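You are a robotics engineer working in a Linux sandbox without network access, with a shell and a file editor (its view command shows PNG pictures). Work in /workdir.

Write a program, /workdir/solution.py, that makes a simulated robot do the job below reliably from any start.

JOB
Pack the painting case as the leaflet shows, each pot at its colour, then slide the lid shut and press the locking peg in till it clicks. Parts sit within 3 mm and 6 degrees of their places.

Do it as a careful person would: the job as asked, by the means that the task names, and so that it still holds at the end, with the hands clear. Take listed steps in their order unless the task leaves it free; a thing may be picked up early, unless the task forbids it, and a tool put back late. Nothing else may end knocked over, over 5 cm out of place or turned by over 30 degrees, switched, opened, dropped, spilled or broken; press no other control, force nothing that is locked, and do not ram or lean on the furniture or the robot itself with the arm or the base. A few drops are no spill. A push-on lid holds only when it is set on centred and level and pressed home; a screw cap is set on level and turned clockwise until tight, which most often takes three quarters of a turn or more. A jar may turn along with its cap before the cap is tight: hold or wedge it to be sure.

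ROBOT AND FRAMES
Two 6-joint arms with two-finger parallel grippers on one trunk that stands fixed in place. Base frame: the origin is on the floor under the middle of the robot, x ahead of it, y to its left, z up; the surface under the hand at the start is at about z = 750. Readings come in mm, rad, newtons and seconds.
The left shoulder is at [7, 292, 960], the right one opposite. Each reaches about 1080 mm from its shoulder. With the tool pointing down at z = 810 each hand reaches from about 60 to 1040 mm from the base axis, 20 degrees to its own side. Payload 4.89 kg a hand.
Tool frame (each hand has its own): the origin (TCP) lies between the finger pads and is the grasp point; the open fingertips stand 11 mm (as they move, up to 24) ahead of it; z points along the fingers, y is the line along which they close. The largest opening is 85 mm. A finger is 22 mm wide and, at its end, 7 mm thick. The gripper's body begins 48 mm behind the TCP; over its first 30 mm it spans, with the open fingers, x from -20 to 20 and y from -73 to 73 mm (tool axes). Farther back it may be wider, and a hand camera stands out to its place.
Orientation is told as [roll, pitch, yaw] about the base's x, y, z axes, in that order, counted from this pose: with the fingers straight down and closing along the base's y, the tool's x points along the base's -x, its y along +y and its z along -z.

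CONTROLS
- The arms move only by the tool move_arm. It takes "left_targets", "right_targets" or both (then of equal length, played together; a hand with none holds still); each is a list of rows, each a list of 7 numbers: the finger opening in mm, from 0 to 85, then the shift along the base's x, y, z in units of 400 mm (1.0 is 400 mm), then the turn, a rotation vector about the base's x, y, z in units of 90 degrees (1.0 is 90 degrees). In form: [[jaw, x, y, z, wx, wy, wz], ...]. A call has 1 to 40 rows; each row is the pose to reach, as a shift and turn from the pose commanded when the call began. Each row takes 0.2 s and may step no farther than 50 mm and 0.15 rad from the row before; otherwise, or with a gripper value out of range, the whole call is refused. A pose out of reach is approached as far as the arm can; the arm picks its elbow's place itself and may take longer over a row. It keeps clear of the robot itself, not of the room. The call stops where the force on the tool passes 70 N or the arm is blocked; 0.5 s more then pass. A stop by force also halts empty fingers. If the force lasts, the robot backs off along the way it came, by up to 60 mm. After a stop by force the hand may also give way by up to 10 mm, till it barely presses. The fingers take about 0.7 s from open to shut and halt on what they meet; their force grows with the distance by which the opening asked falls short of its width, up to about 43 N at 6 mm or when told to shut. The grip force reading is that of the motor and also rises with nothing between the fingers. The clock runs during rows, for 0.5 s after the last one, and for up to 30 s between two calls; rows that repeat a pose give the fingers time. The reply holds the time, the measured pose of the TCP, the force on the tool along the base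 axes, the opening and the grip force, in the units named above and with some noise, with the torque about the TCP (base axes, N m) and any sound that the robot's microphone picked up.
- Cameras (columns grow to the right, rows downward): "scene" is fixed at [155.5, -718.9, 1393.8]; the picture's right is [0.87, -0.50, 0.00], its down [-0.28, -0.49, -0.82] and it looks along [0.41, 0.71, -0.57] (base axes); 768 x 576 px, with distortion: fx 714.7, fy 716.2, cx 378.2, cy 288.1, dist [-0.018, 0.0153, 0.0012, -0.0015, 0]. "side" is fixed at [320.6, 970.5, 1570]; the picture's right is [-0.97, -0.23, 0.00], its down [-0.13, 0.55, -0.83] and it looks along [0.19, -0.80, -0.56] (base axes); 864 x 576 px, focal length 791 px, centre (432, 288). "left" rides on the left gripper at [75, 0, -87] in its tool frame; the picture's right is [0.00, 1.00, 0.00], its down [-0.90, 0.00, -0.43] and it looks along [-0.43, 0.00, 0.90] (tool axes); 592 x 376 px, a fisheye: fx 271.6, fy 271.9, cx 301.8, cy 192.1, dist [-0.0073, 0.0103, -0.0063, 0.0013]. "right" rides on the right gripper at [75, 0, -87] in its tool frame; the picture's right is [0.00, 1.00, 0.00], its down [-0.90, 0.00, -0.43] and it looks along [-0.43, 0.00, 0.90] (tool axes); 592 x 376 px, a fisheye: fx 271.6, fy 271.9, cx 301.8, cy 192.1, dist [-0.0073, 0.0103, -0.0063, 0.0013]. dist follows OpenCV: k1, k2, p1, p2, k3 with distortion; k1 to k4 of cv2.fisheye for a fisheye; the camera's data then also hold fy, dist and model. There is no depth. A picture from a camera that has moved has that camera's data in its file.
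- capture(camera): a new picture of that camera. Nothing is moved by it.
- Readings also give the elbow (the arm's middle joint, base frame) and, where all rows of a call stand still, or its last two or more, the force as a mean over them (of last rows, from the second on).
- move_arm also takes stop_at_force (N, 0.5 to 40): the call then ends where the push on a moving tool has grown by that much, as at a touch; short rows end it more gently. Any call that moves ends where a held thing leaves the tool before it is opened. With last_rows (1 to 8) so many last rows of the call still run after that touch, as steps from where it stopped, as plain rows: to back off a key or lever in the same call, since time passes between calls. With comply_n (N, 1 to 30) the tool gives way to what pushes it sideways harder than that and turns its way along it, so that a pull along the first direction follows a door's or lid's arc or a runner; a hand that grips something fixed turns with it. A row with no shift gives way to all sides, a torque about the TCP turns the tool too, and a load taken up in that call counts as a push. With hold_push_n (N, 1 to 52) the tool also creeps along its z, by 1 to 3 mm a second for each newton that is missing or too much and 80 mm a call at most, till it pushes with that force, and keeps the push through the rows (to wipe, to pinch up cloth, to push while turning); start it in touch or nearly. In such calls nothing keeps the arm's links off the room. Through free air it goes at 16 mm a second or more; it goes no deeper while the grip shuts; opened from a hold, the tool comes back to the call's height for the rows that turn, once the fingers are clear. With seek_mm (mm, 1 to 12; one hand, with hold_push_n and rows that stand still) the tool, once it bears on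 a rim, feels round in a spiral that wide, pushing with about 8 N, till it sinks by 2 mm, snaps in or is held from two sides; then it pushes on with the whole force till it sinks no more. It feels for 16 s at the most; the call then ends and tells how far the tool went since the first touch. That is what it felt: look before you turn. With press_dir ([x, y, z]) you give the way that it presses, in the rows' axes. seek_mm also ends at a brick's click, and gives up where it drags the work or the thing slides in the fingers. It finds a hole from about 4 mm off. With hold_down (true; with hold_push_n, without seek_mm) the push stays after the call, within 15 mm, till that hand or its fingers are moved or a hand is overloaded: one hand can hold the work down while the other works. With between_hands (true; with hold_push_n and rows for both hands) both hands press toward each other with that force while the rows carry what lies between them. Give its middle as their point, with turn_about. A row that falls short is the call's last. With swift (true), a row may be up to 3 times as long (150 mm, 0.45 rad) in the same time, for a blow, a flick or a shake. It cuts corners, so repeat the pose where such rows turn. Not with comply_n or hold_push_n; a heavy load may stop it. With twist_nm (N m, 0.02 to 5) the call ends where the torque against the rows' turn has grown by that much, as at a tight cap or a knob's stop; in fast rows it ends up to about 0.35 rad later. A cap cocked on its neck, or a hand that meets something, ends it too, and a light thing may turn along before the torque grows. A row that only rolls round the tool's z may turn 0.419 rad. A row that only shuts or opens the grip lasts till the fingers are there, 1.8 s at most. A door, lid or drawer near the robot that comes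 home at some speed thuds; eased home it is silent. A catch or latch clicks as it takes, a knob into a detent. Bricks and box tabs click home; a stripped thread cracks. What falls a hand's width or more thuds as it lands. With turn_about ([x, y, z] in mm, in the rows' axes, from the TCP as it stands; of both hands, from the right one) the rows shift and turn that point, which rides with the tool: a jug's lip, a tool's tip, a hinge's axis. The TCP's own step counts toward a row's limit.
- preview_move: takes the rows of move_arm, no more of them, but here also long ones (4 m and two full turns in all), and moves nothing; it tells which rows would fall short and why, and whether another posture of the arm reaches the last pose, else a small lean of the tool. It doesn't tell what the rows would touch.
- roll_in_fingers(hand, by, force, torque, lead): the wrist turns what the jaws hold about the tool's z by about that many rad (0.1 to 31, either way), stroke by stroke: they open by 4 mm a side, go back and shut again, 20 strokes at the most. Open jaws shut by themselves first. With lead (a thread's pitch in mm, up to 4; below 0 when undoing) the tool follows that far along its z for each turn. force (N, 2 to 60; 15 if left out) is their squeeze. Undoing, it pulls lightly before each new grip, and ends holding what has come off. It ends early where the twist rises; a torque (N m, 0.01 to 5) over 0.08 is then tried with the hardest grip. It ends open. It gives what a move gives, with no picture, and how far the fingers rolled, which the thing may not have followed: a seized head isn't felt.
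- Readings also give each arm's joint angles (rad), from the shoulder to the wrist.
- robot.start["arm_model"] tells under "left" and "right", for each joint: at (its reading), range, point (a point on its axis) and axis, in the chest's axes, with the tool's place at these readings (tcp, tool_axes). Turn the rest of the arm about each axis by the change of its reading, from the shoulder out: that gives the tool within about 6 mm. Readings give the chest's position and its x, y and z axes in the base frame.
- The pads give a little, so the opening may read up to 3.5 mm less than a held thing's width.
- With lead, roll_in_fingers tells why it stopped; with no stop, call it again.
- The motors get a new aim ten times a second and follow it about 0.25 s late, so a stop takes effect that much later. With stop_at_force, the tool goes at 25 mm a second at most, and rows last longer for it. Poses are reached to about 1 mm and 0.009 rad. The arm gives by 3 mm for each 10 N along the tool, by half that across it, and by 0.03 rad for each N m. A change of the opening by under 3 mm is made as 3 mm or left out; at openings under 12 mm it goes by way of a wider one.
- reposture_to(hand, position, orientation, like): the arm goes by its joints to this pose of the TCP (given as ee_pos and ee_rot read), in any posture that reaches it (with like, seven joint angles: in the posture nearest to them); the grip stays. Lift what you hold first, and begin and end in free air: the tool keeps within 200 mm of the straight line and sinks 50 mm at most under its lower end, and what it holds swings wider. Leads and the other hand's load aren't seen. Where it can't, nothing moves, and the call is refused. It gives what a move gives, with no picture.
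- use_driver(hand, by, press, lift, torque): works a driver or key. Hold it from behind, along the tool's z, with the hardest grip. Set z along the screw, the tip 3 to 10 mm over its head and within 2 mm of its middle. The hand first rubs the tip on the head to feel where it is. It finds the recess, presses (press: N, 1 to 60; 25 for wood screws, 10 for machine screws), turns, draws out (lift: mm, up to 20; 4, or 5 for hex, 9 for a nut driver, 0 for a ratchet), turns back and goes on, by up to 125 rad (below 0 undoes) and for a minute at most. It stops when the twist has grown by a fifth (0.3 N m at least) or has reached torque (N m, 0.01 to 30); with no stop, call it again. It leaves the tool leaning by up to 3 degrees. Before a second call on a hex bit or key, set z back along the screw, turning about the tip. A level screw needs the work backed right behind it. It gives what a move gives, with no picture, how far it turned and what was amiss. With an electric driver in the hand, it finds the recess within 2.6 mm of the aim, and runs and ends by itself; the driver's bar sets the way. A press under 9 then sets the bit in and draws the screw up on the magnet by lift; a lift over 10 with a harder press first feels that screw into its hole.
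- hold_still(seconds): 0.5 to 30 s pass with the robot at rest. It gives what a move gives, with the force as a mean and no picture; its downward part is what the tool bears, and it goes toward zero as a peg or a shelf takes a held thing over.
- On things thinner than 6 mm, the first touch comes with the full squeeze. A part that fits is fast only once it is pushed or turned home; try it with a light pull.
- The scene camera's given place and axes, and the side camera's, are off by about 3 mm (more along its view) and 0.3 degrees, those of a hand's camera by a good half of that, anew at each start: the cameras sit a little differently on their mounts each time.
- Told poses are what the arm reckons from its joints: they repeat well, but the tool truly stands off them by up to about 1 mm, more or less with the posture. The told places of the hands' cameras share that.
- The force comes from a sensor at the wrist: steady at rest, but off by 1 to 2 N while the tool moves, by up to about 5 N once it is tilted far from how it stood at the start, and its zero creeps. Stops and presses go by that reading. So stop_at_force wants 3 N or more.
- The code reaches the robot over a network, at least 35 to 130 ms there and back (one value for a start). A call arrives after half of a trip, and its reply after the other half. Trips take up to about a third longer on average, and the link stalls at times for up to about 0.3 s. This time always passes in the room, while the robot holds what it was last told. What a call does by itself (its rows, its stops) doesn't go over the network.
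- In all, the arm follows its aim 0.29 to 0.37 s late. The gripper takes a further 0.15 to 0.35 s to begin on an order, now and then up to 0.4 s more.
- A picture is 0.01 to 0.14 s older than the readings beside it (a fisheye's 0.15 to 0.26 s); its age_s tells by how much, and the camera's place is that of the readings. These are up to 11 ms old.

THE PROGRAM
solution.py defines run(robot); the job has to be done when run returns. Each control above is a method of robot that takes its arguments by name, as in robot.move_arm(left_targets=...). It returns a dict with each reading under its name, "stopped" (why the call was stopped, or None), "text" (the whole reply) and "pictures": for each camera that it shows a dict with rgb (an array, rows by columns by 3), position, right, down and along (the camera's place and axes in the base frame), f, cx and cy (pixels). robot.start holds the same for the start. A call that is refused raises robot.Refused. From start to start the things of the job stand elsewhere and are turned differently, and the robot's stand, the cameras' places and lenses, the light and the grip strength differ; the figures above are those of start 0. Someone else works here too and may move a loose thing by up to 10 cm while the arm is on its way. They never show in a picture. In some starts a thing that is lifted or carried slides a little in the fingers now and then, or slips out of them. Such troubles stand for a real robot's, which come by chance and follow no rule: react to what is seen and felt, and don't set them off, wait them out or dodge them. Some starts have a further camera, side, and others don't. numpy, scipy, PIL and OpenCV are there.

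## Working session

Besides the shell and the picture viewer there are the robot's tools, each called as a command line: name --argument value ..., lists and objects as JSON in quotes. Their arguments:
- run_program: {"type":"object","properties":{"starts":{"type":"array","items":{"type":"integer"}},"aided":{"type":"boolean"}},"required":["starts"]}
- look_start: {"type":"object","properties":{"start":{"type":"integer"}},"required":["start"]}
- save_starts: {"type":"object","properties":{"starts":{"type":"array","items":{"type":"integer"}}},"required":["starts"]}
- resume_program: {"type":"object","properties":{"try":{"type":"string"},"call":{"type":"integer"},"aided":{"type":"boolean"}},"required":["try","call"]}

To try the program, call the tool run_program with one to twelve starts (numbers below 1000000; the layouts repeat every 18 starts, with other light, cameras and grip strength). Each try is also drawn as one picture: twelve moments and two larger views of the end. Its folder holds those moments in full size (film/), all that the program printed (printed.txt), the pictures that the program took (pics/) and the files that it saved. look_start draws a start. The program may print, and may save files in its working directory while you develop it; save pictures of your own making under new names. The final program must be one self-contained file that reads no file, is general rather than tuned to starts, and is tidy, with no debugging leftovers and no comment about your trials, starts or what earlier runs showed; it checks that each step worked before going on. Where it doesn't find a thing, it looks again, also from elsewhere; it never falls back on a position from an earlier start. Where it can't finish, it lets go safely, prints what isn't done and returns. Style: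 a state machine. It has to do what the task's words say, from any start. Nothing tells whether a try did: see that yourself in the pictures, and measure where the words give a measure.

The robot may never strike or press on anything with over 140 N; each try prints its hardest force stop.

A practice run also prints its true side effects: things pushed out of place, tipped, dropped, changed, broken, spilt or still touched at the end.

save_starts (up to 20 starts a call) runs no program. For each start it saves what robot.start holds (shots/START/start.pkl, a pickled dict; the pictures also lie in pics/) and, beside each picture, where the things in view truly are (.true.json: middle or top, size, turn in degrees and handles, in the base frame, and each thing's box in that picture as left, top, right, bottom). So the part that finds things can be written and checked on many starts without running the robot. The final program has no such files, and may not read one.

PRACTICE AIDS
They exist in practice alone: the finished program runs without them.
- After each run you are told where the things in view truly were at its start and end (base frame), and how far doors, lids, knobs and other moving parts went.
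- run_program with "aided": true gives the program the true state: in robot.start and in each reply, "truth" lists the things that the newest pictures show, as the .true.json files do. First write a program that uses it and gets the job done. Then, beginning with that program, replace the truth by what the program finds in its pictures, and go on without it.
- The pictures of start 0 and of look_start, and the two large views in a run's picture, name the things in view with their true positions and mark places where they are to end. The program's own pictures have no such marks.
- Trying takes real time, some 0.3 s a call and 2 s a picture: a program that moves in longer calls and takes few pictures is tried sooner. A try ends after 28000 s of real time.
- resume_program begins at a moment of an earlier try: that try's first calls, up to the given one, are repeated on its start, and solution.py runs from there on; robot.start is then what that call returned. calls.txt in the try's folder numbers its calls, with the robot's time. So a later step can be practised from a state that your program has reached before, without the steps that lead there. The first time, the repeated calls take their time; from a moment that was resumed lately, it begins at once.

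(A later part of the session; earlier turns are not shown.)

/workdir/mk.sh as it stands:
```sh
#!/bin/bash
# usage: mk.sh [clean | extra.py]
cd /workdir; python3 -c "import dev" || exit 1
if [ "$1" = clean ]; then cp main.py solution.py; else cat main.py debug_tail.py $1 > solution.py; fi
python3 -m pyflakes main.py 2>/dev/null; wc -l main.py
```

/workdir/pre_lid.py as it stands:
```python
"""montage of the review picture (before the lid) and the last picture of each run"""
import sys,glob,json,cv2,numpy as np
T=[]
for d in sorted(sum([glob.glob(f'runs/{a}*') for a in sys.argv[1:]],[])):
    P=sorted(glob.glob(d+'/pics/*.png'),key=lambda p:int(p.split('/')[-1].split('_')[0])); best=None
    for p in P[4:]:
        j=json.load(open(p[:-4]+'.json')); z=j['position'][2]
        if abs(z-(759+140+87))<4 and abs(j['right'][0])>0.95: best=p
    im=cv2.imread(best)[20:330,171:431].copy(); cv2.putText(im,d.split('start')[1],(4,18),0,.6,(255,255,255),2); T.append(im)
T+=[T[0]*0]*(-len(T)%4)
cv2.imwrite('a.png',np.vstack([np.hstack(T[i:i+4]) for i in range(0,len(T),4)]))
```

View /workdir/a.png

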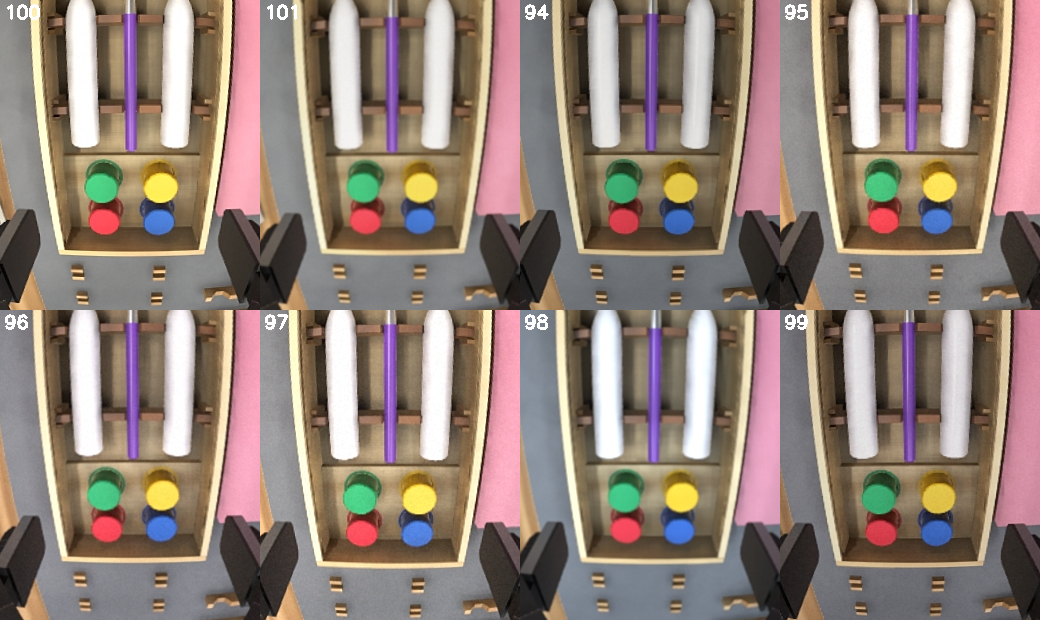

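run_program --starts '[102,103,104,105,106,108,109,110]'

```text
start 102: the program ran to its end; ended at 373 s after 206 calls; force stops 0; side effects: none; picture: runs/040_start102/film.png
truly, at the start (base frame, mm): notched rib middle [630.0, 225.0, 772.0], turned -90.0 degrees; notched rib middle [630.0, 275.0, 772.0], turned -90.0 degrees; blank candle middle [447.0, 279.0, 778.0], turned 0.0 degrees; blank candle middle [499.0, 279.0, 778.0], turned 0.0 degrees; kit brush middle [685.0, -214.0, 777.0], turned -180.0 degrees; red paint pot middle [591.0, -303.0, 774.0], turned 139.0 degrees; green paint pot middle [642.0, -128.0, 774.0], turned 73.0 degrees; blue paint pot middle [723.0, -229.0, 774.0], turned 16.0 degrees; yellow paint pot middle [550.0, -155.0, 774.0], turned -90.0 degrees; sliding lid middle [470.0, 17.0, 777.0], turned -90.0 degrees; locking peg middle [470.0, -170.0, 777.0], turned -90.0 degrees; painting case middle [615.0, 31.0, 783.0], turned -90.0 degrees; case kit board middle [570.0, 35.0, 764.0], turned -90.0 degrees; case leaflet middle [891.0, -28.0, 883.0], turned -94.0 degrees
truly, at the end (base frame, mm): notched rib middle [615.0, -33.0, 777.0], turned -90.0 degrees; notched rib middle [615.0, 33.0, 777.0], turned -90.0 degrees; blank candle middle [580.0, -4.0, 784.0], turned -180.0 degrees; blank candle middle [650.0, -4.0, 784.0], turned 0.0 degrees; kit brush middle [615.0, -2.0, 785.0], turned -180.0 degrees; red paint pot middle [638.0, 131.0, 779.0], turned 139.0 degrees; green paint pot middle [638.0, 97.0, 779.0], turned 74.0 degrees; blue paint pot middle [590.0, 131.0, 779.0], turned 57.0 degrees; yellow paint pot middle [591.0, 97.0, 779.0], turned -90.0 degrees; sliding lid middle [614.0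, 31.0, 808.0], turned -90.0 degrees; locking peg middle [615.0, -82.0, 802.0], turned -90.0 degrees; painting case middle [615.0, 35.0, 783.0], turned -90.0 degrees; case kit board middle [570.0, 38.0, 764.0], turned -90.0 degrees; tea towel middle [821.0, 650.0, 753.0], its own corners [[935.0, 817.0, 751.0], [931.0, 815.0, 753.0], [932.0, 809.0, 754.0], [932.0, 804.0, 756.0]], 26% lying open
The case is packed, shut and locked.

start 103: the program ran to its end; ended at 383 s after 208 calls; force stops 0; side effects: none; picture: runs/040_start103/film.png
truly, at the start (base frame, mm): notched rib middle [580.0, 75.0, 772.0], turned -90.0 degrees; notched rib middle [580.0, 125.0, 772.0], turned -90.0 degrees; blank candle middle [397.0, 129.0, 778.0], turned 0.0 degrees; blank candle middle [449.0, 129.0, 778.0], turned 0.0 degrees; kit brush middle [636.0, -364.0, 777.0], turned -180.0 degrees; red paint pot middle [454.0, -360.0, 774.0], turned -144.0 degrees; green paint pot middle [578.0, -331.0, 774.0], turned 144.0 degrees; blue paint pot middle [531.0, -462.0, 774.0], turned -108.0 degrees; yellow paint pot middle [505.0, -333.0, 774.0], turned 171.0 degrees; sliding lid middle [420.0, -133.0, 777.0], turned -90.0 degrees; locking peg middle [414.0, -296.0, 775.0], turned 14.0 degrees; painting case middle [565.0, -119.0, 783.0], turned -90.0 degrees; case kit board middle [520.0, -115.0, 764.0], turned -90.0 degrees; case leaflet middle [837.0, -166.0, 883.0], turned -97.0 degrees
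truly, at the end (base frame, mm): notched rib middle [566.0, -185.0, 777.0], turned -90.0 degrees; notched rib middle [565.0, -119.0, 777.0], turned -90.0 degrees; blank candle middle [531.0, -156.0, 784.0], turned -180.0 degrees; blank candle middle [601.0, -155.0, 784.0], turned 0.0 degrees; kit brush middle [565.0, -153.0, 785.0], turned -180.0 degrees; red paint pot middle [588.0, -21.0, 779.0], turned -144.0 degrees; green paint pot middle [589.0, -54.0, 779.0], turned 144.0 degrees; blue paint pot middle [541.0, -21.0, 779.0], turned -107.0 degrees; yellow paint pot middle [540.0, -55.0, 779.0], turned 171.0 degrees; sliding lid middle [565.0, -120.0, 808.0], turned -90.0 degrees; locking peg middle [565.0, -234.0, 802.0], turned 14.0 degrees; painting case middle [565.0, -117.0, 783.0], turned -90.0 degrees; case kit board middle [520.0, -114.0, 764.0], turned -90.0 degrees; tea towel middle [771.0, 500.0, 753.0], its own corners [[886.0, 667.0, 751.0], [881.0, 665.0, 753.0], [882.0, 659.0, 754.0], [882.0, 654.0, 756.0]], 26% lying open
The case is packed, shut and locked.

start 104: the program ran to its end; ended at 452 s after 239 calls; force stops 0; side effects: none; picture: runs/040_start104/film.png
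truly, at the start (base frame, mm): notched rib middle [680.0, 225.0, 772.0], turned -90.0 degrees; notched rib middle [680.0, 275.0, 772.0], turned -90.0 degrees; blank candle middle [497.0, 279.0, 778.0], turned 0.0 degrees; blank candle middle [549.0, 279.0, 778.0], turned 0.0 degrees; kit brush middle [735.0, -214.0, 777.0], turned -180.0 degrees; red paint pot middle [641.0, -285.0, 774.0], turned 45.0 degrees; green paint pot middle [680.0, -143.0, 774.0], turned 174.0 degrees; blue paint pot middle [665.0, -225.0, 774.0], turned -90.0 degrees; yellow paint pot middle [536.0, -141.0, 774.0], turned -23.0 degrees; sliding lid middle [520.0, 17.0, 777.0], turned -90.0 degrees; locking peg middle [470.0, -184.0, 775.0], turned 162.0 degrees; painting case middle [665.0, 31.0, 783.0], turned -90.0 degrees; case kit board middle [620.0, 35.0, 764.0], turned -90.0 degrees
truly, at the end (base frame, mm): notched rib middle [665.0, -35.0, 777.0], turned -90.0 degrees; notched rib middle [664.0, 31.0, 777.0], turned -90.0 degrees; blank candle middle [629.0, -6.0, 784.0], turned 0.0 degrees; blank candle middle [700.0, -6.0, 784.0], turned 0.0 degrees; kit brush middle [664.0, -3.0, 785.0], turned -180.0 degrees; red paint pot middle [689.0, 129.0, 779.0], turned 45.0 degrees; green paint pot middle [689.0, 95.0, 779.0], turned 174.0 degrees; blue paint pot middle [641.0, 129.0, 779.0], turned -90.0 degrees; yellow paint pot middle [641.0, 95.0, 779.0], turned -23.0 degrees; sliding lid middle [664.0, 30.0, 808.0], turned -90.0 degrees; locking peg middle [664.0, -84.0, 802.0], turned 97.0 degrees; painting case middle [664.0, 33.0, 783.0], turned -90.0 degrees; case kit board middle [620.0, 36.0, 764.0], turned -90.0 degrees; tea towel middle [871.0, 650.0, 753.0], its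 own corners [[985.0, 817.0, 751.0], [981.0, 816.0, 753.0], [982.0, 809.0, 754.0], [982.0, 804.0, 756.0]], 26% lying open
rib: it slipped out of the fingers
peg: it slipped out of the fingers
The case is packed, shut and locked.

start 105: the program ran to its end; ended at 394 s after 213 calls; force stops 0; side effects: none; picture: runs/040_start105/film.png
truly, at the start (base frame, mm): notched rib middle [680.0, 225.0, 772.0], turned -90.0 degrees; notched rib middle [680.0, 275.0, 772.0], turned -90.0 degrees; blank candle middle [497.0, 279.0, 778.0], turned 0.0 degrees; blank candle middle [549.0, 279.0, 778.0], turned 0.0 degrees; kit brush middle [735.0, -214.0, 777.0], turned 180.0 degrees; red paint pot middle [565.0, -300.0, 774.0], turned 65.0 degrees; green paint pot middle [665.0, -155.0, 774.0], turned -90.0 degrees; blue paint pot middle [653.0, -258.0, 774.0], turned -112.0 degrees; yellow paint pot middle [619.0, -175.0, 774.0], turned -136.0 degrees; sliding lid middle [520.0, 17.0, 777.0], turned -90.0 degrees; locking peg middle [454.0, -201.0, 775.0], turned 89.0 degrees; case kit board middle [620.0, 35.0, 764.0], turned -90.0 degrees; painting case middle [665.0, 31.0, 783.0], turned -90.0 degrees
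truly, at the end (base frame, mm): notched rib middle [665.0, -35.0, 777.0], turned -90.0 degrees; notched rib middle [665.0, 31.0, 777.0], turned -90.0 degrees; blank candle middle [631.0, -6.0, 784.0], turned -180.0 degrees; blank candle middle [701.0, -6.0, 784.0], turned 0.0 degrees; kit brush middle [666.0, -4.0, 785.0], turned -180.0 degrees; red paint pot middle [689.0, 129.0, 779.0], turned 65.0 degrees; green paint pot middle [689.0, 95.0, 779.0], turned -90.0 degrees; blue paint pot middle [640.0, 128.0, 779.0], turned -111.0 degrees; yellow paint pot middle [641.0, 94.0, 779.0], turned -135.0 degrees; sliding lid middle [665.0, 29.0, 808.0], turned -90.0 degrees; locking peg middle [665.0, -84.0, 802.0], turned 90.0 degrees; painting case middle [665.0, 33.0, 783.0], turned -90.0 degrees; case kit board middle [620.0, 36.0, 764.0], turned -90.0 degrees; case leaflet middle [922.0, 135.0, 883.0], turned -88.0 degrees; tea towel middle [872.0, 650.0, 753.0], its own corners [[986.0, 817.0, 751.0], [981.0, 815.0, 753.0], [982.0, 808.0, 754.0], [982.0, 804.0, 756.0]], 26% lying open
blue pot: it is not where it was last seen
The case is packed, shut and locked.

start 106: the program ran to its end; ended at 387 s after 207 calls; force stops 0; side effects: none; picture: runs/040_start106/film.png
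truly, at the start (base frame, mm): notched rib middle [630.0, 75.0, 772.0], turned -90.0 degrees; notched rib middle [630.0, 125.0, 772.0], turned -90.0 degrees; blank candle middle [447.0, 129.0, 778.0], turned 0.0 degrees; blank candle middle [499.0, 129.0, 778.0], turned 0.0 degrees; kit brush middle [686.0, -364.0, 777.0], turned -180.0 degrees; red paint pot middle [491.0, -416.0, 774.0], turned 13.0 degrees; green paint pot middle [598.0, -323.0, 774.0], turned 134.0 degrees; blue paint pot middle [587.0, -451.0, 774.0], turned 89.0 degrees; yellow paint pot middle [502.0, -265.0, 774.0], turned 26.0 degrees; sliding lid middle [455.0, -90.0, 777.0], turned 90.0 degrees; locking peg middle [451.0, -284.0, 775.0], turned -147.0 degrees; painting case middle [615.0, -119.0, 783.0], turned -90.0 degrees; case kit board middle [570.0, -115.0, 764.0], turned -90.0 degrees
truly, at the end (base frame, mm): notched rib middle [615.0, -184.0, 777.0], turned -90.0 degrees; notched rib middle [615.0, -118.0, 777.0], turned -90.0 degrees; blank candle middle [581.0, -154.0, 784.0], turned -180.0 degrees; blank candle middle [650.0, -155.0, 784.0], turned 0.0 degrees; kit brush middle [615.0, -152.0, 785.0], turned -180.0 degrees; red paint pot middle [638.0, -20.0, 779.0], turned 12.0 degrees; green paint pot middle [638.0, -53.0, 779.0], turned 122.0 degrees; blue paint pot middle [590.0, -20.0, 779.0], turned 80.0 degrees; yellow paint pot middle [590.0, -54.0, 779.0], turned 26.0 degrees; sliding lid middle [615.0, -119.0, 808.0], turned -90.0 degrees; locking peg middle [615.0, -233.0, 802.0], turned -147.0 degrees; painting case middle [615.0, -116.0, 783.0], turned -90.0 degrees; case kit board middle [570.0, -112.0, 764.0], turned -90.0 degrees; tea towel middle [821.0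, 500.0, 753.0], its own corners [[936.0, 667.0, 751.0], [931.0, 665.0, 753.0], [932.0, 659.0, 754.0], [932.0, 654.0, 756.0]], 26% lying open
The case is packed, shut and locked.

start 108: the program ran to its end; ended at 371 s after 205 calls; force stops 0; side effects: none; picture: runs/040_start108/film.png
truly, at the start (base frame, mm): notched rib middle [680.0, 125.0, 772.0], turned -90.0 degrees; notched rib middle [680.0, 175.0, 772.0], turned -90.0 degrees; blank candle middle [497.0, 179.0, 778.0], turned 0.0 degrees; blank candle middle [549.0, 179.0, 778.0], turned 0.0 degrees; kit brush middle [735.0, -314.0, 777.0], turned 180.0 degrees; red paint pot middle [556.0, -358.0, 774.0], turned 57.0 degrees; green paint pot middle [607.0, -299.0, 774.0], turned 102.0 degrees; blue paint pot middle [657.0, -366.0, 774.0], turned 55.0 degrees; yellow paint pot middle [568.0, -241.0, 774.0], turned -89.0 degrees; sliding lid middle [520.0, -83.0, 777.0], turned -90.0 degrees; locking peg middle [485.0, -259.0, 775.0], turned 177.0 degrees; painting case middle [665.0, -69.0, 783.0], turned -90.0 degrees; case kit board middle [620.0, -65.0, 764.0], turned -90.0 degrees
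truly, at the end (base frame, mm): notched rib middle [664.0, -136.0, 777.0], turned -90.0 degrees; notched rib middle [664.0, -69.0, 777.0], turned -90.0 degrees; blank candle middle [629.0, -106.0, 784.0], turned -1.0 degrees; blank candle middle [699.0, -106.0, 784.0], turned 0.0 degrees; kit brush middle [664.0, -103.0, 785.0], turned 180.0 degrees; red paint pot middle [689.0, 28.0, 779.0], turned 56.0 degrees; green paint pot middle [688.0, -6.0, 779.0], turned 102.0 degrees; blue paint pot middle [640.0, 29.0, 779.0], turned 54.0 degrees; yellow paint pot middle [640.0, -6.0, 779.0], turned -89.0 degrees; sliding lid middle [664.0, -71.0, 808.0], turned -90.0 degrees; locking peg middle [664.0, -184.0, 802.0], turned 176.0 degrees; painting case middle [664.0, -67.0, 783.0], turned -90.0 degrees; case kit board middle [620.0, -64.0, 764.0], turned -90.0 degrees; tea towel middle [872.0, 550.0, 753.0], its own corners [[986.0, 717.0, 751.0], [981.0, 715.0, 753.0], [982.0, 708.0, 754.0], [982.0, 704.0, 756.0]], 26% lying open
The case is packed, shut and locked.

start 109: the program ran to its end; ended at 390 s after 212 calls; force stops 0; side effects: none; picture: runs/040_start109/film.png
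truly, at the start (base frame, mm): notched rib middle [580.0, 175.0, 772.0], turned -90.0 degrees; notched rib middle [580.0, 225.0, 772.0], turned -90.0 degrees; blank candle middle [397.0, 229.0, 778.0], turned 0.0 degrees; blank candle middle [449.0, 229.0, 778.0], turned 0.0 degrees; kit brush middle [635.0, -264.0, 777.0], turned 180.0 degrees; red paint pot middle [458.0, -283.0, 774.0], turned -175.0 degrees; green paint pot middle [545.0, -199.0, 774.0], turned 111.0 degrees; blue paint pot middle [550.0, -296.0, 774.0], turned -38.0 degrees; yellow paint pot middle [432.0, -180.0, 774.0], turned -107.0 degrees; sliding lid middle [389.0, 23.0, 777.0], turned -84.0 degrees; locking peg middle [365.0, -206.0, 775.0], turned 57.0 degrees; painting case middle [565.0, -19.0, 783.0], turned -90.0 degrees; case kit board middle [520.0, -15.0, 764.0], turned -90.0 degrees; case leaflet middle [811.0, -95.0, 883.0], turned -88.0 degrees
truly, at the end (base frame, mm): notched rib middle [565.0, -85.0, 777.0], turned -90.0 degrees; notched rib middle [564.0, -19.0, 777.0], turned -90.0 degrees; blank candle middle [530.0, -55.0, 784.0], turned -180.0 degrees; blank candle middle [600.0, -55.0, 784.0], turned 0.0 degrees; kit brush middle [565.0, -53.0, 785.0], turned -180.0 degrees; red paint pot middle [589.0, 79.0, 779.0], turned -175.0 degrees; green paint pot middle [589.0, 45.0, 779.0], turned 110.0 degrees; blue paint pot middle [541.0, 80.0, 779.0], turned -38.0 degrees; yellow paint pot middle [541.0, 45.0, 779.0], turned -107.0 degrees; sliding lid middle [564.0, -20.0, 808.0], turned -90.0 degrees; locking peg middle [564.0, -134.0, 802.0], turned 56.0 degrees; painting case middle [564.0, -17.0, 783.0], turned -90.0 degrees; case kit board middle [520.0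, -13.0, 764.0], turned -90.0 degrees; tea towel middle [772.0, 600.0, 753.0], its own corners [[886.0, 767.0, 751.0], [881.0, 765.0, 753.0], [882.0, 758.0, 754.0], [882.0, 754.0, 756.0]], 26% lying open; case leaflet middle [811.0, -95.0, 883.0], turned -88.0 degrees
The case is packed, shut and locked.

start 110: the program ran to its end; ended at 376 s after 205 calls; force stops 0; side effects: none; picture: runs/040_start110/film.png
truly, at the start (base frame, mm): notched rib middle [580.0, 125.0, 772.0], turned -90.0 degrees; notched rib middle [580.0, 175.0, 772.0], turned -90.0 degrees; blank candle middle [397.0, 179.0, 778.0], turned 0.0 degrees; blank candle middle [449.0, 179.0, 778.0], turned 0.0 degrees; kit brush middle [636.0, -314.0, 777.0], turned -180.0 degrees; red paint pot middle [546.0, -410.0, 774.0], turned 34.0 degrees; green paint pot middle [597.0, -257.0, 774.0], turned 46.0 degrees; blue paint pot middle [585.0, -334.0, 774.0], turned -12.0 degrees; yellow paint pot middle [533.0, -291.0, 774.0], turned 77.0 degrees; sliding lid middle [420.0, -83.0, 777.0], turned -90.0 degrees; locking peg middle [454.0, -316.0, 775.0], turned 39.0 degrees; painting case middle [565.0, -69.0, 783.0], turned -90.0 degrees; case kit board middle [520.0, -65.0, 764.0], turned -90.0 degrees; case leaflet middle [849.0, -52.0, 883.0], turned -80.0 degrees
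truly, at the end (base frame, mm): notched rib middle [565.0, -134.0, 777.0], turned -90.0 degrees; notched rib middle [565.0, -67.0, 777.0], turned -90.0 degrees; blank candle middle [530.0, -104.0, 784.0], turned -180.0 degrees; blank candle middle [600.0, -104.0, 784.0], turned 0.0 degrees; kit brush middle [565.0, -102.0, 785.0], turned -180.0 degrees; red paint pot middle [589.0, 30.0, 779.0], turned 33.0 degrees; green paint pot middle [588.0, -3.0, 779.0], turned 67.0 degrees; blue paint pot middle [540.0, 31.0, 779.0], turned -12.0 degrees; yellow paint pot middle [540.0, -4.0, 779.0], turned 77.0 degrees; sliding lid middle [565.0, -69.0, 808.0], turned -90.0 degrees; locking peg middle [565.0, -183.0, 802.0], turned 38.0 degrees; painting case middle [565.0, -66.0, 783.0], turned -90.0 degrees; case kit board middle [520.0, -62.0, 764.0], turned -90.0 degrees; tea towel middle [771.0, 550.0, 753.0], its own corners [[885.0, 717.0, 751.0], [881.0, 715.0, 753.0], [882.0, 709.0, 754.0], [882.0, 704.0, 756.0]], 26% lying open
The case is packed, shut and locked.
```

```bash
cd /workdir && python3 pre_lid.py 040 && cp a.png b.png; grep -i -h -E 'click|snap' runs/040_start104/calls.txt | head -3; cat runs/040_start104/printed.txt
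```

```text
rib: it slipped out of the fingers
peg: it slipped out of the fingers
The case is packed, shut and locked.
```

View /workdir/b.png

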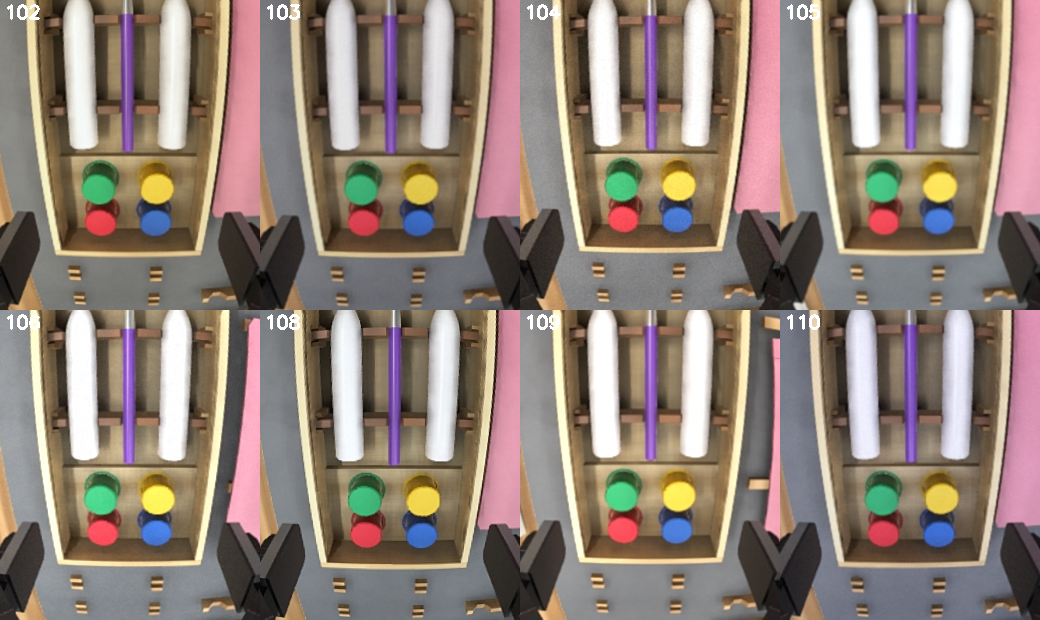

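View /workdir/runs/040_start104/film.png

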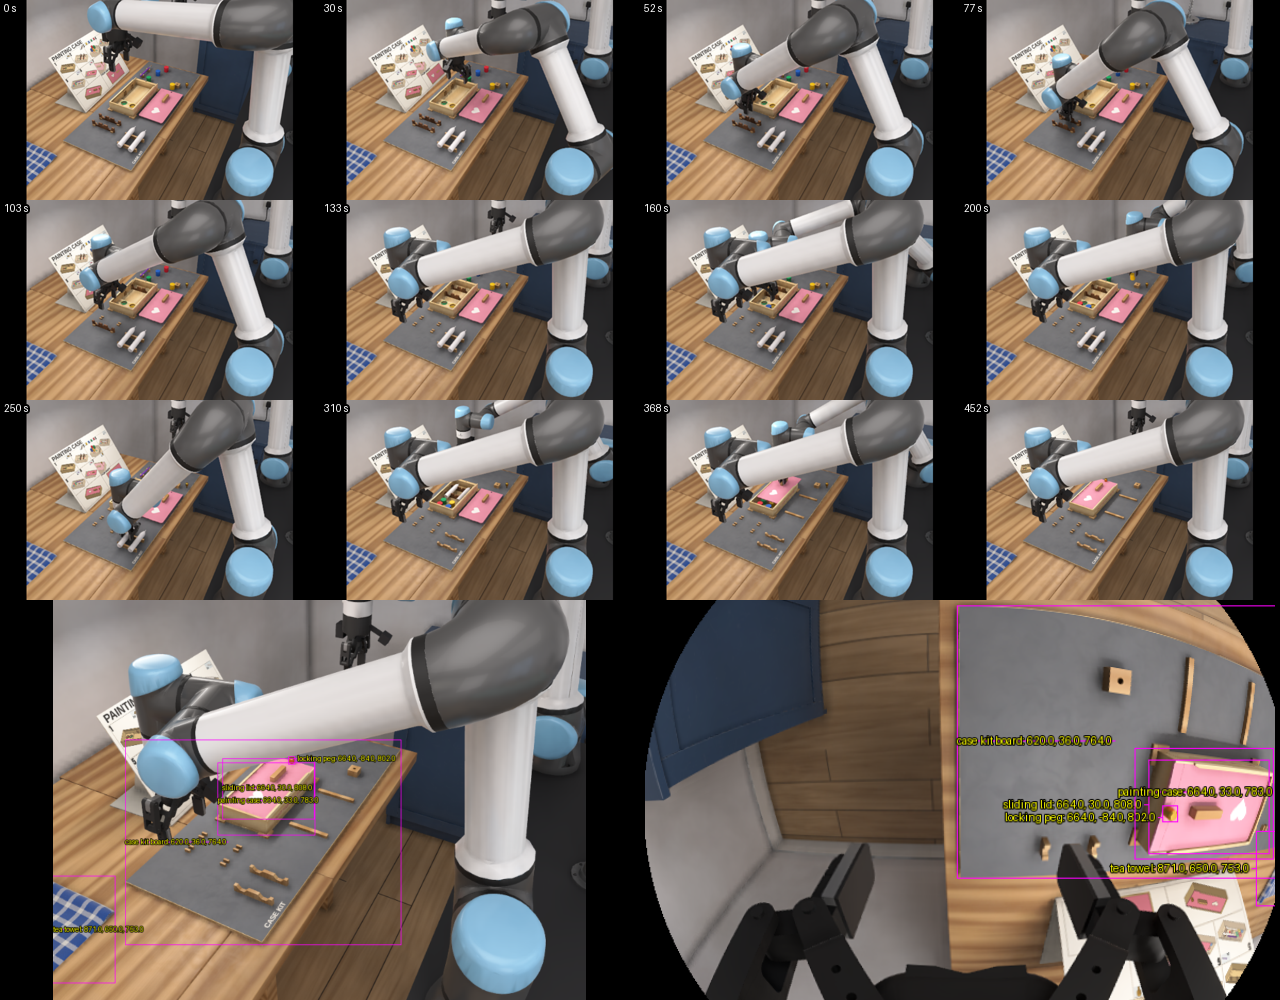

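run_program --starts '[20417,73108,158263,301954,447781,612039,785526,934872]'

```text
start 20417: the program ran to its end; ended at 371 s after 205 calls; force stops 0; side effects: none; picture: runs/041_start20417/film.png
truly, at the start (base frame, mm): notched rib middle [630.0, 175.0, 772.0], turned -90.0 degrees; notched rib middle [630.0, 225.0, 772.0], turned -90.0 degrees; blank candle middle [447.0, 229.0, 778.0], turned 0.0 degrees; blank candle middle [499.0, 229.0, 778.0], turned 0.0 degrees; kit brush middle [686.0, -264.0, 777.0], turned -180.0 degrees; red paint pot middle [501.0, -353.0, 774.0], turned -174.0 degrees; green paint pot middle [569.0, -174.0, 774.0], turned -109.0 degrees; blue paint pot middle [653.0, -304.0, 774.0], turned 175.0 degrees; yellow paint pot middle [491.0, -261.0, 774.0], turned -134.0 degrees; sliding lid middle [470.0, -33.0, 777.0], turned -90.0 degrees; locking peg middle [423.0, -212.0, 775.0], turned -151.0 degrees; painting case middle [615.0, -19.0, 783.0], turned -90.0 degrees; case kit board middle [570.0, -15.0, 764.0], turned -90.0 degrees; case leaflet middle [889.0, -25.0, 883.0], turned -88.0 degrees
truly, at the end (base frame, mm): notched rib middle [615.0, -85.0, 777.0], turned -90.0 degrees; notched rib middle [615.0, -19.0, 777.0], turned -90.0 degrees; blank candle middle [581.0, -56.0, 784.0], turned -180.0 degrees; blank candle middle [650.0, -56.0, 784.0], turned 0.0 degrees; kit brush middle [615.0, -53.0, 785.0], turned -180.0 degrees; red paint pot middle [638.0, 79.0, 779.0], turned -174.0 degrees; green paint pot middle [639.0, 45.0, 779.0], turned -109.0 degrees; blue paint pot middle [590.0, 79.0, 779.0], turned -135.0 degrees; yellow paint pot middle [591.0, 45.0, 779.0], turned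 -134.0 degrees; sliding lid middle [615.0, -20.0, 808.0], turned -90.0 degrees; locking peg middle [615.0, -134.0, 802.0], turned -149.0 degrees; painting case middle [615.0, -17.0, 783.0], turned -90.0 degrees; case kit board middle [570.0, -13.0, 764.0], turned -90.0 degrees; tea towel middle [821.0, 600.0, 753.0], its own corners [[935.0, 767.0, 751.0], [931.0, 765.0, 753.0], [932.0, 759.0, 754.0], [932.0, 754.0, 756.0]], 26% lying open
The case is packed, shut and locked.

start 73108: the program ran to its end; ended at 287 s after 134 calls; force stops 0; side effects: none; picture: runs/041_start73108/film.png
truly, at the start (base frame, mm): notched rib middle [580.0, 125.0, 772.0], turned -90.0 degrees; notched rib middle [580.0, 175.0, 772.0], turned -90.0 degrees; blank candle middle [397.0, 179.0, 778.0], turned 0.0 degrees; blank candle middle [449.0, 179.0, 778.0], turned 0.0 degrees; kit brush middle [636.0, -314.0, 777.0], turned -180.0 degrees; red paint pot middle [492.0, -302.0, 774.0], turned -77.0 degrees; green paint pot middle [558.0, -274.0, 774.0], turned 88.0 degrees; blue paint pot middle [555.0, -369.0, 774.0], turned 92.0 degrees; yellow paint pot middle [500.0, -255.0, 774.0], turned -90.0 degrees; sliding lid middle [420.0, -83.0, 777.0], turned -90.0 degrees; locking peg middle [352.0, -265.0, 775.0], turned -161.0 degrees; painting case middle [565.0, -69.0, 783.0], turned -90.0 degrees; case kit board middle [520.0, -65.0, 764.0], turned -90.0 degrees; case leaflet middle [813.0, -95.0, 883.0], turned -86.0 degrees; lantern hood middle [820.0, 150.0, 1435.0], turned -90.0 degrees
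truly, at the end (base frame, mm): notched rib middle [563.0, 67.0, 762.0], turned 98.0 degrees; notched rib middle [566.0, 167.0, 772.0], turned -90.0 degrees; blank candle middle [384.0, 170.0, 778.0], turned 1.0 degrees; blank candle middle [435.0, 170.0, 778.0], turned 0.0 degrees; kit brush middle [624.0, -322.0, 777.0], turned 1.0 degrees; red paint pot middle [482.0, -311.0, 774.0], turned -77.0 degrees; green paint pot middle [548.0, -283.0, 774.0], turned 88.0 degrees; blue paint pot middle [546.0, -378.0, 774.0], turned 92.0 degrees; yellow paint pot middle [490.0, -264.0, 774.0], turned -89.0 degrees; sliding lid middle [409.0, -92.0, 777.0], turned -90.0 degrees; locking peg middle [321.0, -278.0, 758.0], turned -77.0 degrees; painting case middle [553.0, -78.0, 783.0], turned -90.0 degrees; case kit board middle [507.0, -74.0, 764.0], turned -90.0 degrees; tea towel middle [771.0, 550.0, 753.0], its own corners [[885.0, 717.0, 751.0], [881.0, 715.0, 753.0], [882.0, 709.0, 754.0], [882.0, 704.0, 756.0]], 26% lying open
rib: it slipped out of the fingers
rib: the fingers did not close on it
rib: the fingers did not close on it
rib: the fingers did not close on it
rib: the fingers did not close on it
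rib: the fingers did not close on it
rib: the fingers did not close on it
rib: the fingers did not close on it
rib: the fingers did not close on it
Stopping: the rib could not be put in its place
Not in place: rib, rib, blue pot, red pot, yellow pot, green pot, candle, candle, brush, lid, peg

start 158263: the program ran to its end; ended at 375 s after 205 calls; force stops 0; side effects: none; picture: runs/041_start158263/film.png
truly, at the start (base frame, mm): notched rib middle [630.0, 275.0, 772.0], turned -90.0 degrees; notched rib middle [630.0, 325.0, 772.0], turned -90.0 degrees; blank candle middle [447.0, 329.0, 778.0], turned 0.0 degrees; blank candle middle [499.0, 329.0, 778.0], turned 0.0 degrees; kit brush middle [685.0, -164.0, 777.0], turned 180.0 degrees; red paint pot middle [567.0, -273.0, 774.0], turned 31.0 degrees; green paint pot middle [603.0, -82.0, 774.0], turned 117.0 degrees; blue paint pot middle [607.0, -196.0, 774.0], turned 42.0 degrees; yellow paint pot middle [528.0, -154.0, 774.0], turned 107.0 degrees; sliding lid middle [470.0, 67.0, 777.0], turned -90.0 degrees; locking peg middle [408.0, -163.0, 775.0], turned 27.0 degrees; painting case middle [615.0, 81.0, 783.0], turned -90.0 degrees; case kit board middle [570.0, 85.0, 764.0], turned -90.0 degrees; case leaflet middle [876.0, 25.0, 883.0], turned -97.0 degrees
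truly, at the end (base frame, mm): notched rib middle [615.0, 15.0, 777.0], turned -90.0 degrees; notched rib middle [615.0, 81.0, 777.0], turned -90.0 degrees; blank candle middle [580.0, 45.0, 784.0], turned 180.0 degrees; blank candle middle [650.0, 45.0, 784.0], turned 0.0 degrees; kit brush middle [615.0, 46.0, 785.0], turned 180.0 degrees; red paint pot middle [639.0, 179.0, 779.0], turned 32.0 degrees; green paint pot middle [638.0, 145.0, 779.0], turned 118.0 degrees; blue paint pot middle [591.0, 179.0, 779.0], turned 41.0 degrees; yellow paint pot middle [590.0, 145.0, 779.0], turned 107.0 degrees; sliding lid middle [614.0, 80.0, 808.0], turned -90.0 degrees; locking peg middle [614.0, -34.0, 802.0], turned 27.0 degrees; painting case middle [614.0, 83.0, 783.0], turned -90.0 degrees; case kit board middle [570.0, 86.0, 764.0], turned -90.0 degrees; tea towel middle [822.0, 700.0, 753.0], its own corners [[936.0, 867.0, 751.0], [931.0, 865.0, 753.0], [932.0, 858.0, 754.0], [932.0, 854.0, 756.0]], 26% lying open
The case is packed, shut and locked.

start 301954: the program ran to its end; ended at 375 s after 205 calls; force stops 0; side effects: none; picture: runs/041_start301954/film.png
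truly, at the start (base frame, mm): notched rib middle [730.0, 125.0, 772.0], turned -90.0 degrees; notched rib middle [730.0, 175.0, 772.0], turned -90.0 degrees; blank candle middle [547.0, 179.0, 778.0], turned 0.0 degrees; blank candle middle [599.0, 179.0, 778.0], turned 0.0 degrees; kit brush middle [785.0, -314.0, 777.0], turned 180.0 degrees; red paint pot middle [590.0, -327.0, 774.0], turned -164.0 degrees; green paint pot middle [690.0, -241.0, 774.0], turned 51.0 degrees; blue paint pot middle [719.0, -424.0, 774.0], turned 149.0 degrees; yellow paint pot middle [613.0, -238.0, 774.0], turned 16.0 degrees; sliding lid middle [570.0, -83.0, 777.0], turned -90.0 degrees; locking peg middle [491.0, -289.0, 766.0], turned -7.0 degrees; painting case middle [715.0, -69.0, 783.0], turned -90.0 degrees; case kit board middle [670.0, -65.0, 764.0], turned -90.0 degrees; case leaflet middle [997.0, -76.0, 883.0], turned -88.0 degrees
truly, at the end (base frame, mm): notched rib middle [715.0, -134.0, 777.0], turned -90.0 degrees; notched rib middle [715.0, -68.0, 777.0], turned -90.0 degrees; blank candle middle [680.0, -105.0, 784.0], turned -180.0 degrees; blank candle middle [750.0, -104.0, 784.0], turned 0.0 degrees; kit brush middle [715.0, -103.0, 785.0], turned -180.0 degrees; red paint pot middle [738.0, 30.0, 779.0], turned -164.0 degrees; green paint pot middle [738.0, -3.0, 779.0], turned 51.0 degrees; blue paint pot middle [690.0, 30.0, 779.0], turned 149.0 degrees; yellow paint pot middle [691.0, -4.0, 779.0], turned 16.0 degrees; sliding lid middle [714.0, -69.0, 808.0], turned -90.0 degrees; locking peg middle [715.0, -183.0, 802.0], turned -7.0 degrees; painting case middle [715.0, -66.0, 783.0], turned -90.0 degrees; case kit board middle [671.0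, -63.0, 764.0], turned -90.0 degrees; tea towel middle [922.0, 550.0, 753.0], its own corners [[1036.0, 717.0, 751.0], [1031.0, 715.0, 753.0], [1032.0, 708.0, 754.0], [1032.0, 704.0, 756.0]], 26% lying open
The case is packed, shut and locked.

start 447781: the program ran to its end; ended at 383 s after 205 calls; force stops 0; side effects: none; picture: runs/041_start447781/film.png
truly, at the start (base frame, mm): notched rib middle [580.0, 75.0, 772.0], turned -90.0 degrees; notched rib middle [580.0, 125.0, 772.0], turned -90.0 degrees; blank candle middle [397.0, 129.0, 778.0], turned 0.0 degrees; blank candle middle [449.0, 129.0, 778.0], turned 0.0 degrees; kit brush middle [636.0, -364.0, 777.0], turned -180.0 degrees; red paint pot middle [454.0, -360.0, 774.0], turned -144.0 degrees; green paint pot middle [578.0, -331.0, 774.0], turned 144.0 degrees; blue paint pot middle [531.0, -462.0, 774.0], turned -108.0 degrees; yellow paint pot middle [505.0, -333.0, 774.0], turned 171.0 degrees; sliding lid middle [420.0, -133.0, 777.0], turned -90.0 degrees; locking peg middle [414.0, -296.0, 775.0], turned 14.0 degrees; painting case middle [565.0, -119.0, 783.0], turned -90.0 degrees; case kit board middle [520.0, -115.0, 764.0], turned -90.0 degrees; case leaflet middle [837.0, -166.0, 883.0], turned -97.0 degrees
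truly, at the end (base frame, mm): notched rib middle [564.0, -186.0, 777.0], turned -90.0 degrees; notched rib middle [564.0, -119.0, 777.0], turned -90.0 degrees; blank candle middle [530.0, -156.0, 784.0], turned -180.0 degrees; blank candle middle [599.0, -156.0, 784.0], turned 0.0 degrees; kit brush middle [564.0, -154.0, 785.0], turned -180.0 degrees; red paint pot middle [588.0, -21.0, 779.0], turned -144.0 degrees; green paint pot middle [588.0, -55.0, 779.0], turned 145.0 degrees; blue paint pot middle [540.0, -22.0, 779.0], turned -108.0 degrees; yellow paint pot middle [540.0, -56.0, 779.0], turned 171.0 degrees; sliding lid middle [564.0, -121.0, 808.0], turned -90.0 degrees; locking peg middle [564.0, -234.0, 802.0], turned 13.0 degrees; painting case middle [564.0, -117.0, 783.0], turned -90.0 degrees; case kit board middle [520.0, -114.0, 764.0], turned -90.0 degrees; tea towel middle [771.0, 500.0, 753.0], its own corners [[886.0, 667.0, 751.0], [881.0, 665.0, 753.0], [882.0, 659.0, 754.0], [882.0, 654.0, 756.0]], 26% lying open
The case is packed, shut and locked.

start 612039: the program ran to its end; ended at 386 s after 206 calls; force stops 0; side effects: none; picture: runs/041_start612039/film.png
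truly, at the start (base frame, mm): notched rib middle [730.0, 175.0, 772.0], turned -90.0 degrees; notched rib middle [730.0, 225.0, 772.0], turned -90.0 degrees; blank candle middle [547.0, 229.0, 778.0], turned 0.0 degrees; blank candle middle [599.0, 229.0, 778.0], turned 0.0 degrees; kit brush middle [786.0, -264.0, 777.0], turned -180.0 degrees; red paint pot middle [656.0, -291.0, 774.0], turned 165.0 degrees; green paint pot middle [698.0, -180.0, 774.0], turned 142.0 degrees; blue paint pot middle [715.0, -275.0, 774.0], turned -90.0 degrees; yellow paint pot middle [647.0, -246.0, 774.0], turned 98.0 degrees; sliding lid middle [570.0, -33.0, 777.0], turned -90.0 degrees; locking peg middle [586.0, -186.0, 775.0], turned 17.0 degrees; painting case middle [715.0, -19.0, 783.0], turned -90.0 degrees; case kit board middle [670.0, -15.0, 764.0], turned -90.0 degrees; case leaflet middle [975.0, -62.0, 883.0], turned -96.0 degrees
truly, at the end (base frame, mm): notched rib middle [715.0, -84.0, 777.0], turned -90.0 degrees; notched rib middle [715.0, -18.0, 777.0], turned -90.0 degrees; blank candle middle [681.0, -55.0, 784.0], turned -180.0 degrees; blank candle middle [751.0, -54.0, 784.0], turned 0.0 degrees; kit brush middle [715.0, -52.0, 785.0], turned -180.0 degrees; red paint pot middle [739.0, 81.0, 779.0], turned 166.0 degrees; green paint pot middle [739.0, 46.0, 779.0], turned 143.0 degrees; blue paint pot middle [691.0, 80.0, 779.0], turned -89.0 degrees; yellow paint pot middle [691.0, 46.0, 779.0], turned 101.0 degrees; sliding lid middle [715.0, -19.0, 808.0], turned -90.0 degrees; locking peg middle [715.0, -133.0, 802.0], turned 16.0 degrees; painting case middle [715.0, -16.0, 783.0], turned -90.0 degrees; case kit board middle [670.0, -12.0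, 764.0], turned -90.0 degrees; tea towel middle [921.0, 600.0, 753.0], its own corners [[1035.0, 767.0, 751.0], [1031.0, 766.0, 753.0], [1032.0, 759.0, 754.0], [1032.0, 754.0, 756.0]], 26% lying open
The case is packed, shut and locked.

start 785526: the program ran to its end; ended at 387 s after 218 calls; force stops 0; side effects: none; picture: runs/041_start785526/film.png
truly, at the start (base frame, mm): notched rib middle [530.0, 75.0, 772.0], turned -90.0 degrees; notched rib middle [530.0, 125.0, 772.0], turned -90.0 degrees; blank candle middle [347.0, 129.0, 778.0], turned 0.0 degrees; blank candle middle [399.0, 129.0, 778.0], turned 0.0 degrees; kit brush middle [586.0, -364.0, 777.0], turned -180.0 degrees; red paint pot middle [492.0, -371.0, 774.0], turned 4.0 degrees; green paint pot middle [524.0, -278.0, 774.0], turned -177.0 degrees; blue paint pot middle [552.0, -466.0, 774.0], turned 115.0 degrees; yellow paint pot middle [435.0, -322.0, 774.0], turned -22.0 degrees; sliding lid middle [370.0, -133.0, 777.0], turned -90.0 degrees; locking peg middle [327.0, -334.0, 775.0], turned 25.0 degrees; painting case middle [515.0, -119.0, 783.0], turned -90.0 degrees; case leaflet middle [787.0, -69.0, 883.0], turned -87.0 degrees; case kit board middle [470.0, -115.0, 764.0], turned -90.0 degrees
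truly, at the end (base frame, mm): notched rib middle [516.0, -184.0, 777.0], turned -90.0 degrees; notched rib middle [515.0, -118.0, 777.0], turned -90.0 degrees; blank candle middle [480.0, -155.0, 784.0], turned 1.0 degrees; blank candle middle [551.0, -154.0, 784.0], turned 1.0 degrees; kit brush middle [515.0, -152.0, 785.0], turned -179.0 degrees; red paint pot middle [539.0, -20.0, 779.0], turned 4.0 degrees; green paint pot middle [539.0, -53.0, 779.0], turned -177.0 degrees; blue paint pot middle [491.0, -20.0, 779.0], turned 117.0 degrees; yellow paint pot middle [491.0, -54.0, 779.0], turned -21.0 degrees; sliding lid middle [516.0, -119.0, 808.0], turned -90.0 degrees; locking peg middle [516.0, -233.0, 802.0], turned 26.0 degrees; painting case middle [515.0, -116.0, 783.0], turned -90.0 degrees; case kit board middle [470.0, -112.0, 764.0], turned -90.0 degrees; tea towel middle [721.0, 500.0, 753.0], its own corners [[836.0, 667.0, 751.0], [831.0, 665.0, 753.0], [832.0, 659.0, 754.0], [832.0, 654.0, 756.0]], 26% lying open
candle: it slipped out of the fingers
The case is packed, shut and locked.

start 934872: the program ran to its end; ended at 378 s after 205 calls; force stops 0; side effects: none; picture: runs/041_start934872/film.png
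truly, at the start (base frame, mm): notched rib middle [530.0, 75.0, 772.0], turned -90.0 degrees; notched rib middle [530.0, 125.0, 772.0], turned -90.0 degrees; blank candle middle [347.0, 129.0, 778.0], turned 0.0 degrees; blank candle middle [399.0, 129.0, 778.0], turned 0.0 degrees; kit brush middle [586.0, -364.0, 777.0], turned -180.0 degrees; red paint pot middle [492.0, -371.0, 774.0], turned 4.0 degrees; green paint pot middle [524.0, -278.0, 774.0], turned -177.0 degrees; blue paint pot middle [552.0, -466.0, 774.0], turned 115.0 degrees; yellow paint pot middle [435.0, -322.0, 774.0], turned -22.0 degrees; sliding lid middle [370.0, -133.0, 777.0], turned -90.0 degrees; locking peg middle [327.0, -334.0, 775.0], turned 25.0 degrees; painting case middle [515.0, -119.0, 783.0], turned -90.0 degrees; case leaflet middle [787.0, -69.0, 883.0], turned -87.0 degrees; case kit board middle [470.0, -115.0, 764.0], turned -90.0 degrees; lantern hood middle [770.0, 100.0, 1435.0], turned -90.0 degrees
truly, at the end (base frame, mm): notched rib middle [514.0, -185.0, 777.0], turned -90.0 degrees; notched rib middle [514.0, -119.0, 777.0], turned -90.0 degrees; blank candle middle [480.0, -155.0, 784.0], turned -180.0 degrees; blank candle middle [550.0, -156.0, 784.0], turned 0.0 degrees; kit brush middle [514.0, -154.0, 785.0], turned -180.0 degrees; red paint pot middle [538.0, -21.0, 779.0], turned 4.0 degrees; green paint pot middle [539.0, -55.0, 779.0], turned -176.0 degrees; blue paint pot middle [491.0, -21.0, 779.0], turned 115.0 degrees; yellow paint pot middle [491.0, -55.0, 779.0], turned -21.0 degrees; sliding lid middle [514.0, -120.0, 808.0], turned -90.0 degrees; locking peg middle [514.0, -234.0, 802.0], turned 26.0 degrees; painting case middle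 [514.0, -117.0, 783.0], turned -90.0 degrees; case kit board middle [470.0, -114.0, 764.0], turned -90.0 degrees; tea towel middle [721.0, 500.0, 753.0], its own corners [[836.0, 667.0, 751.0], [831.0, 665.0, 753.0], [832.0, 659.0, 754.0], [832.0, 654.0, 756.0]], 26% lying open
The case is packed, shut and locked.
```

View /workdir/runs/041_start73108/film.png

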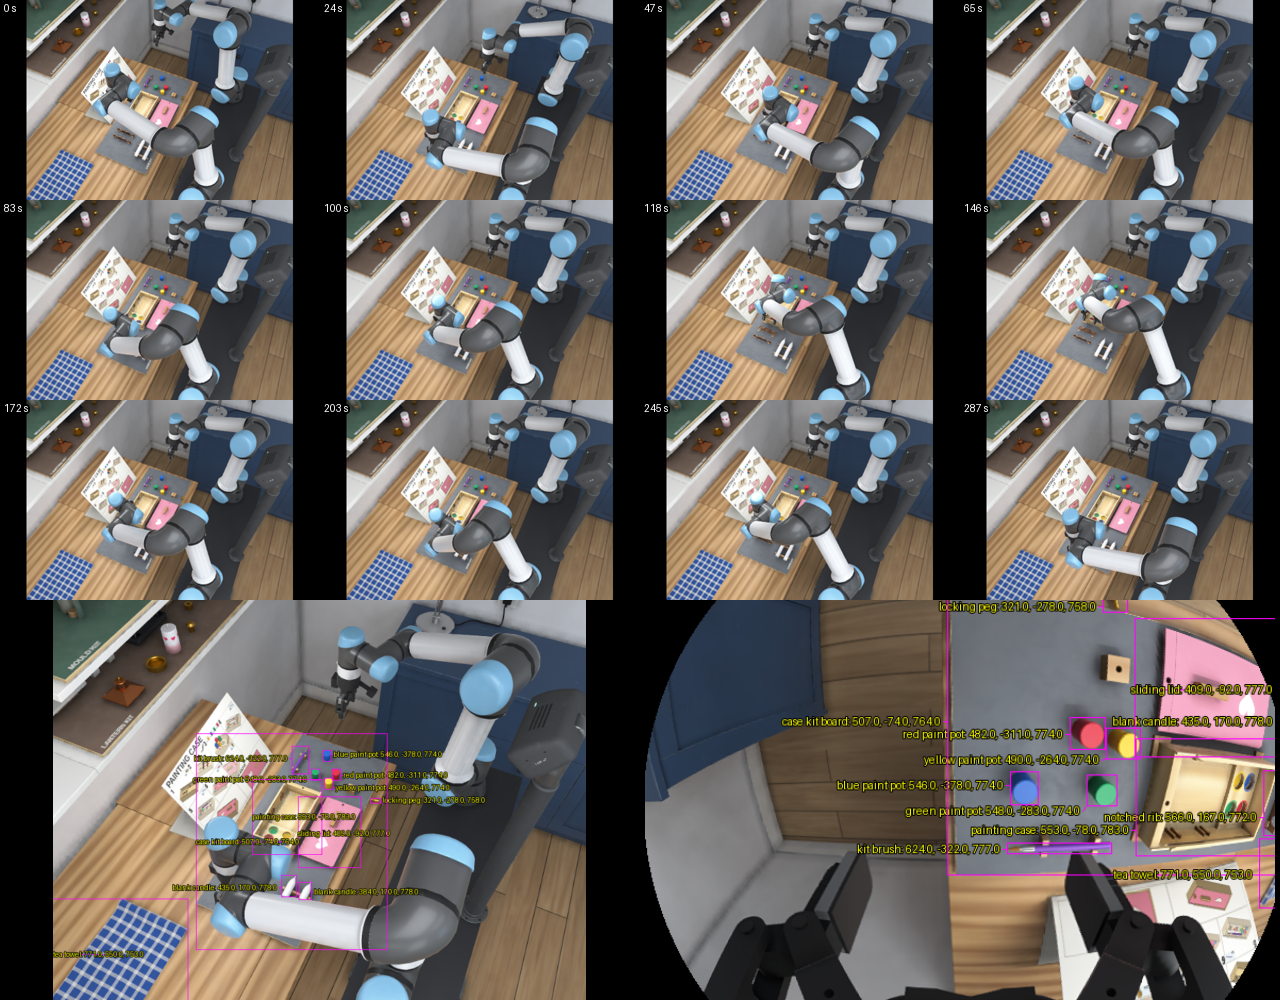

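```bash
cd /workdir && cp solution.py clean_041.py && ./mk.sh
```

```text
1857 main.py
```

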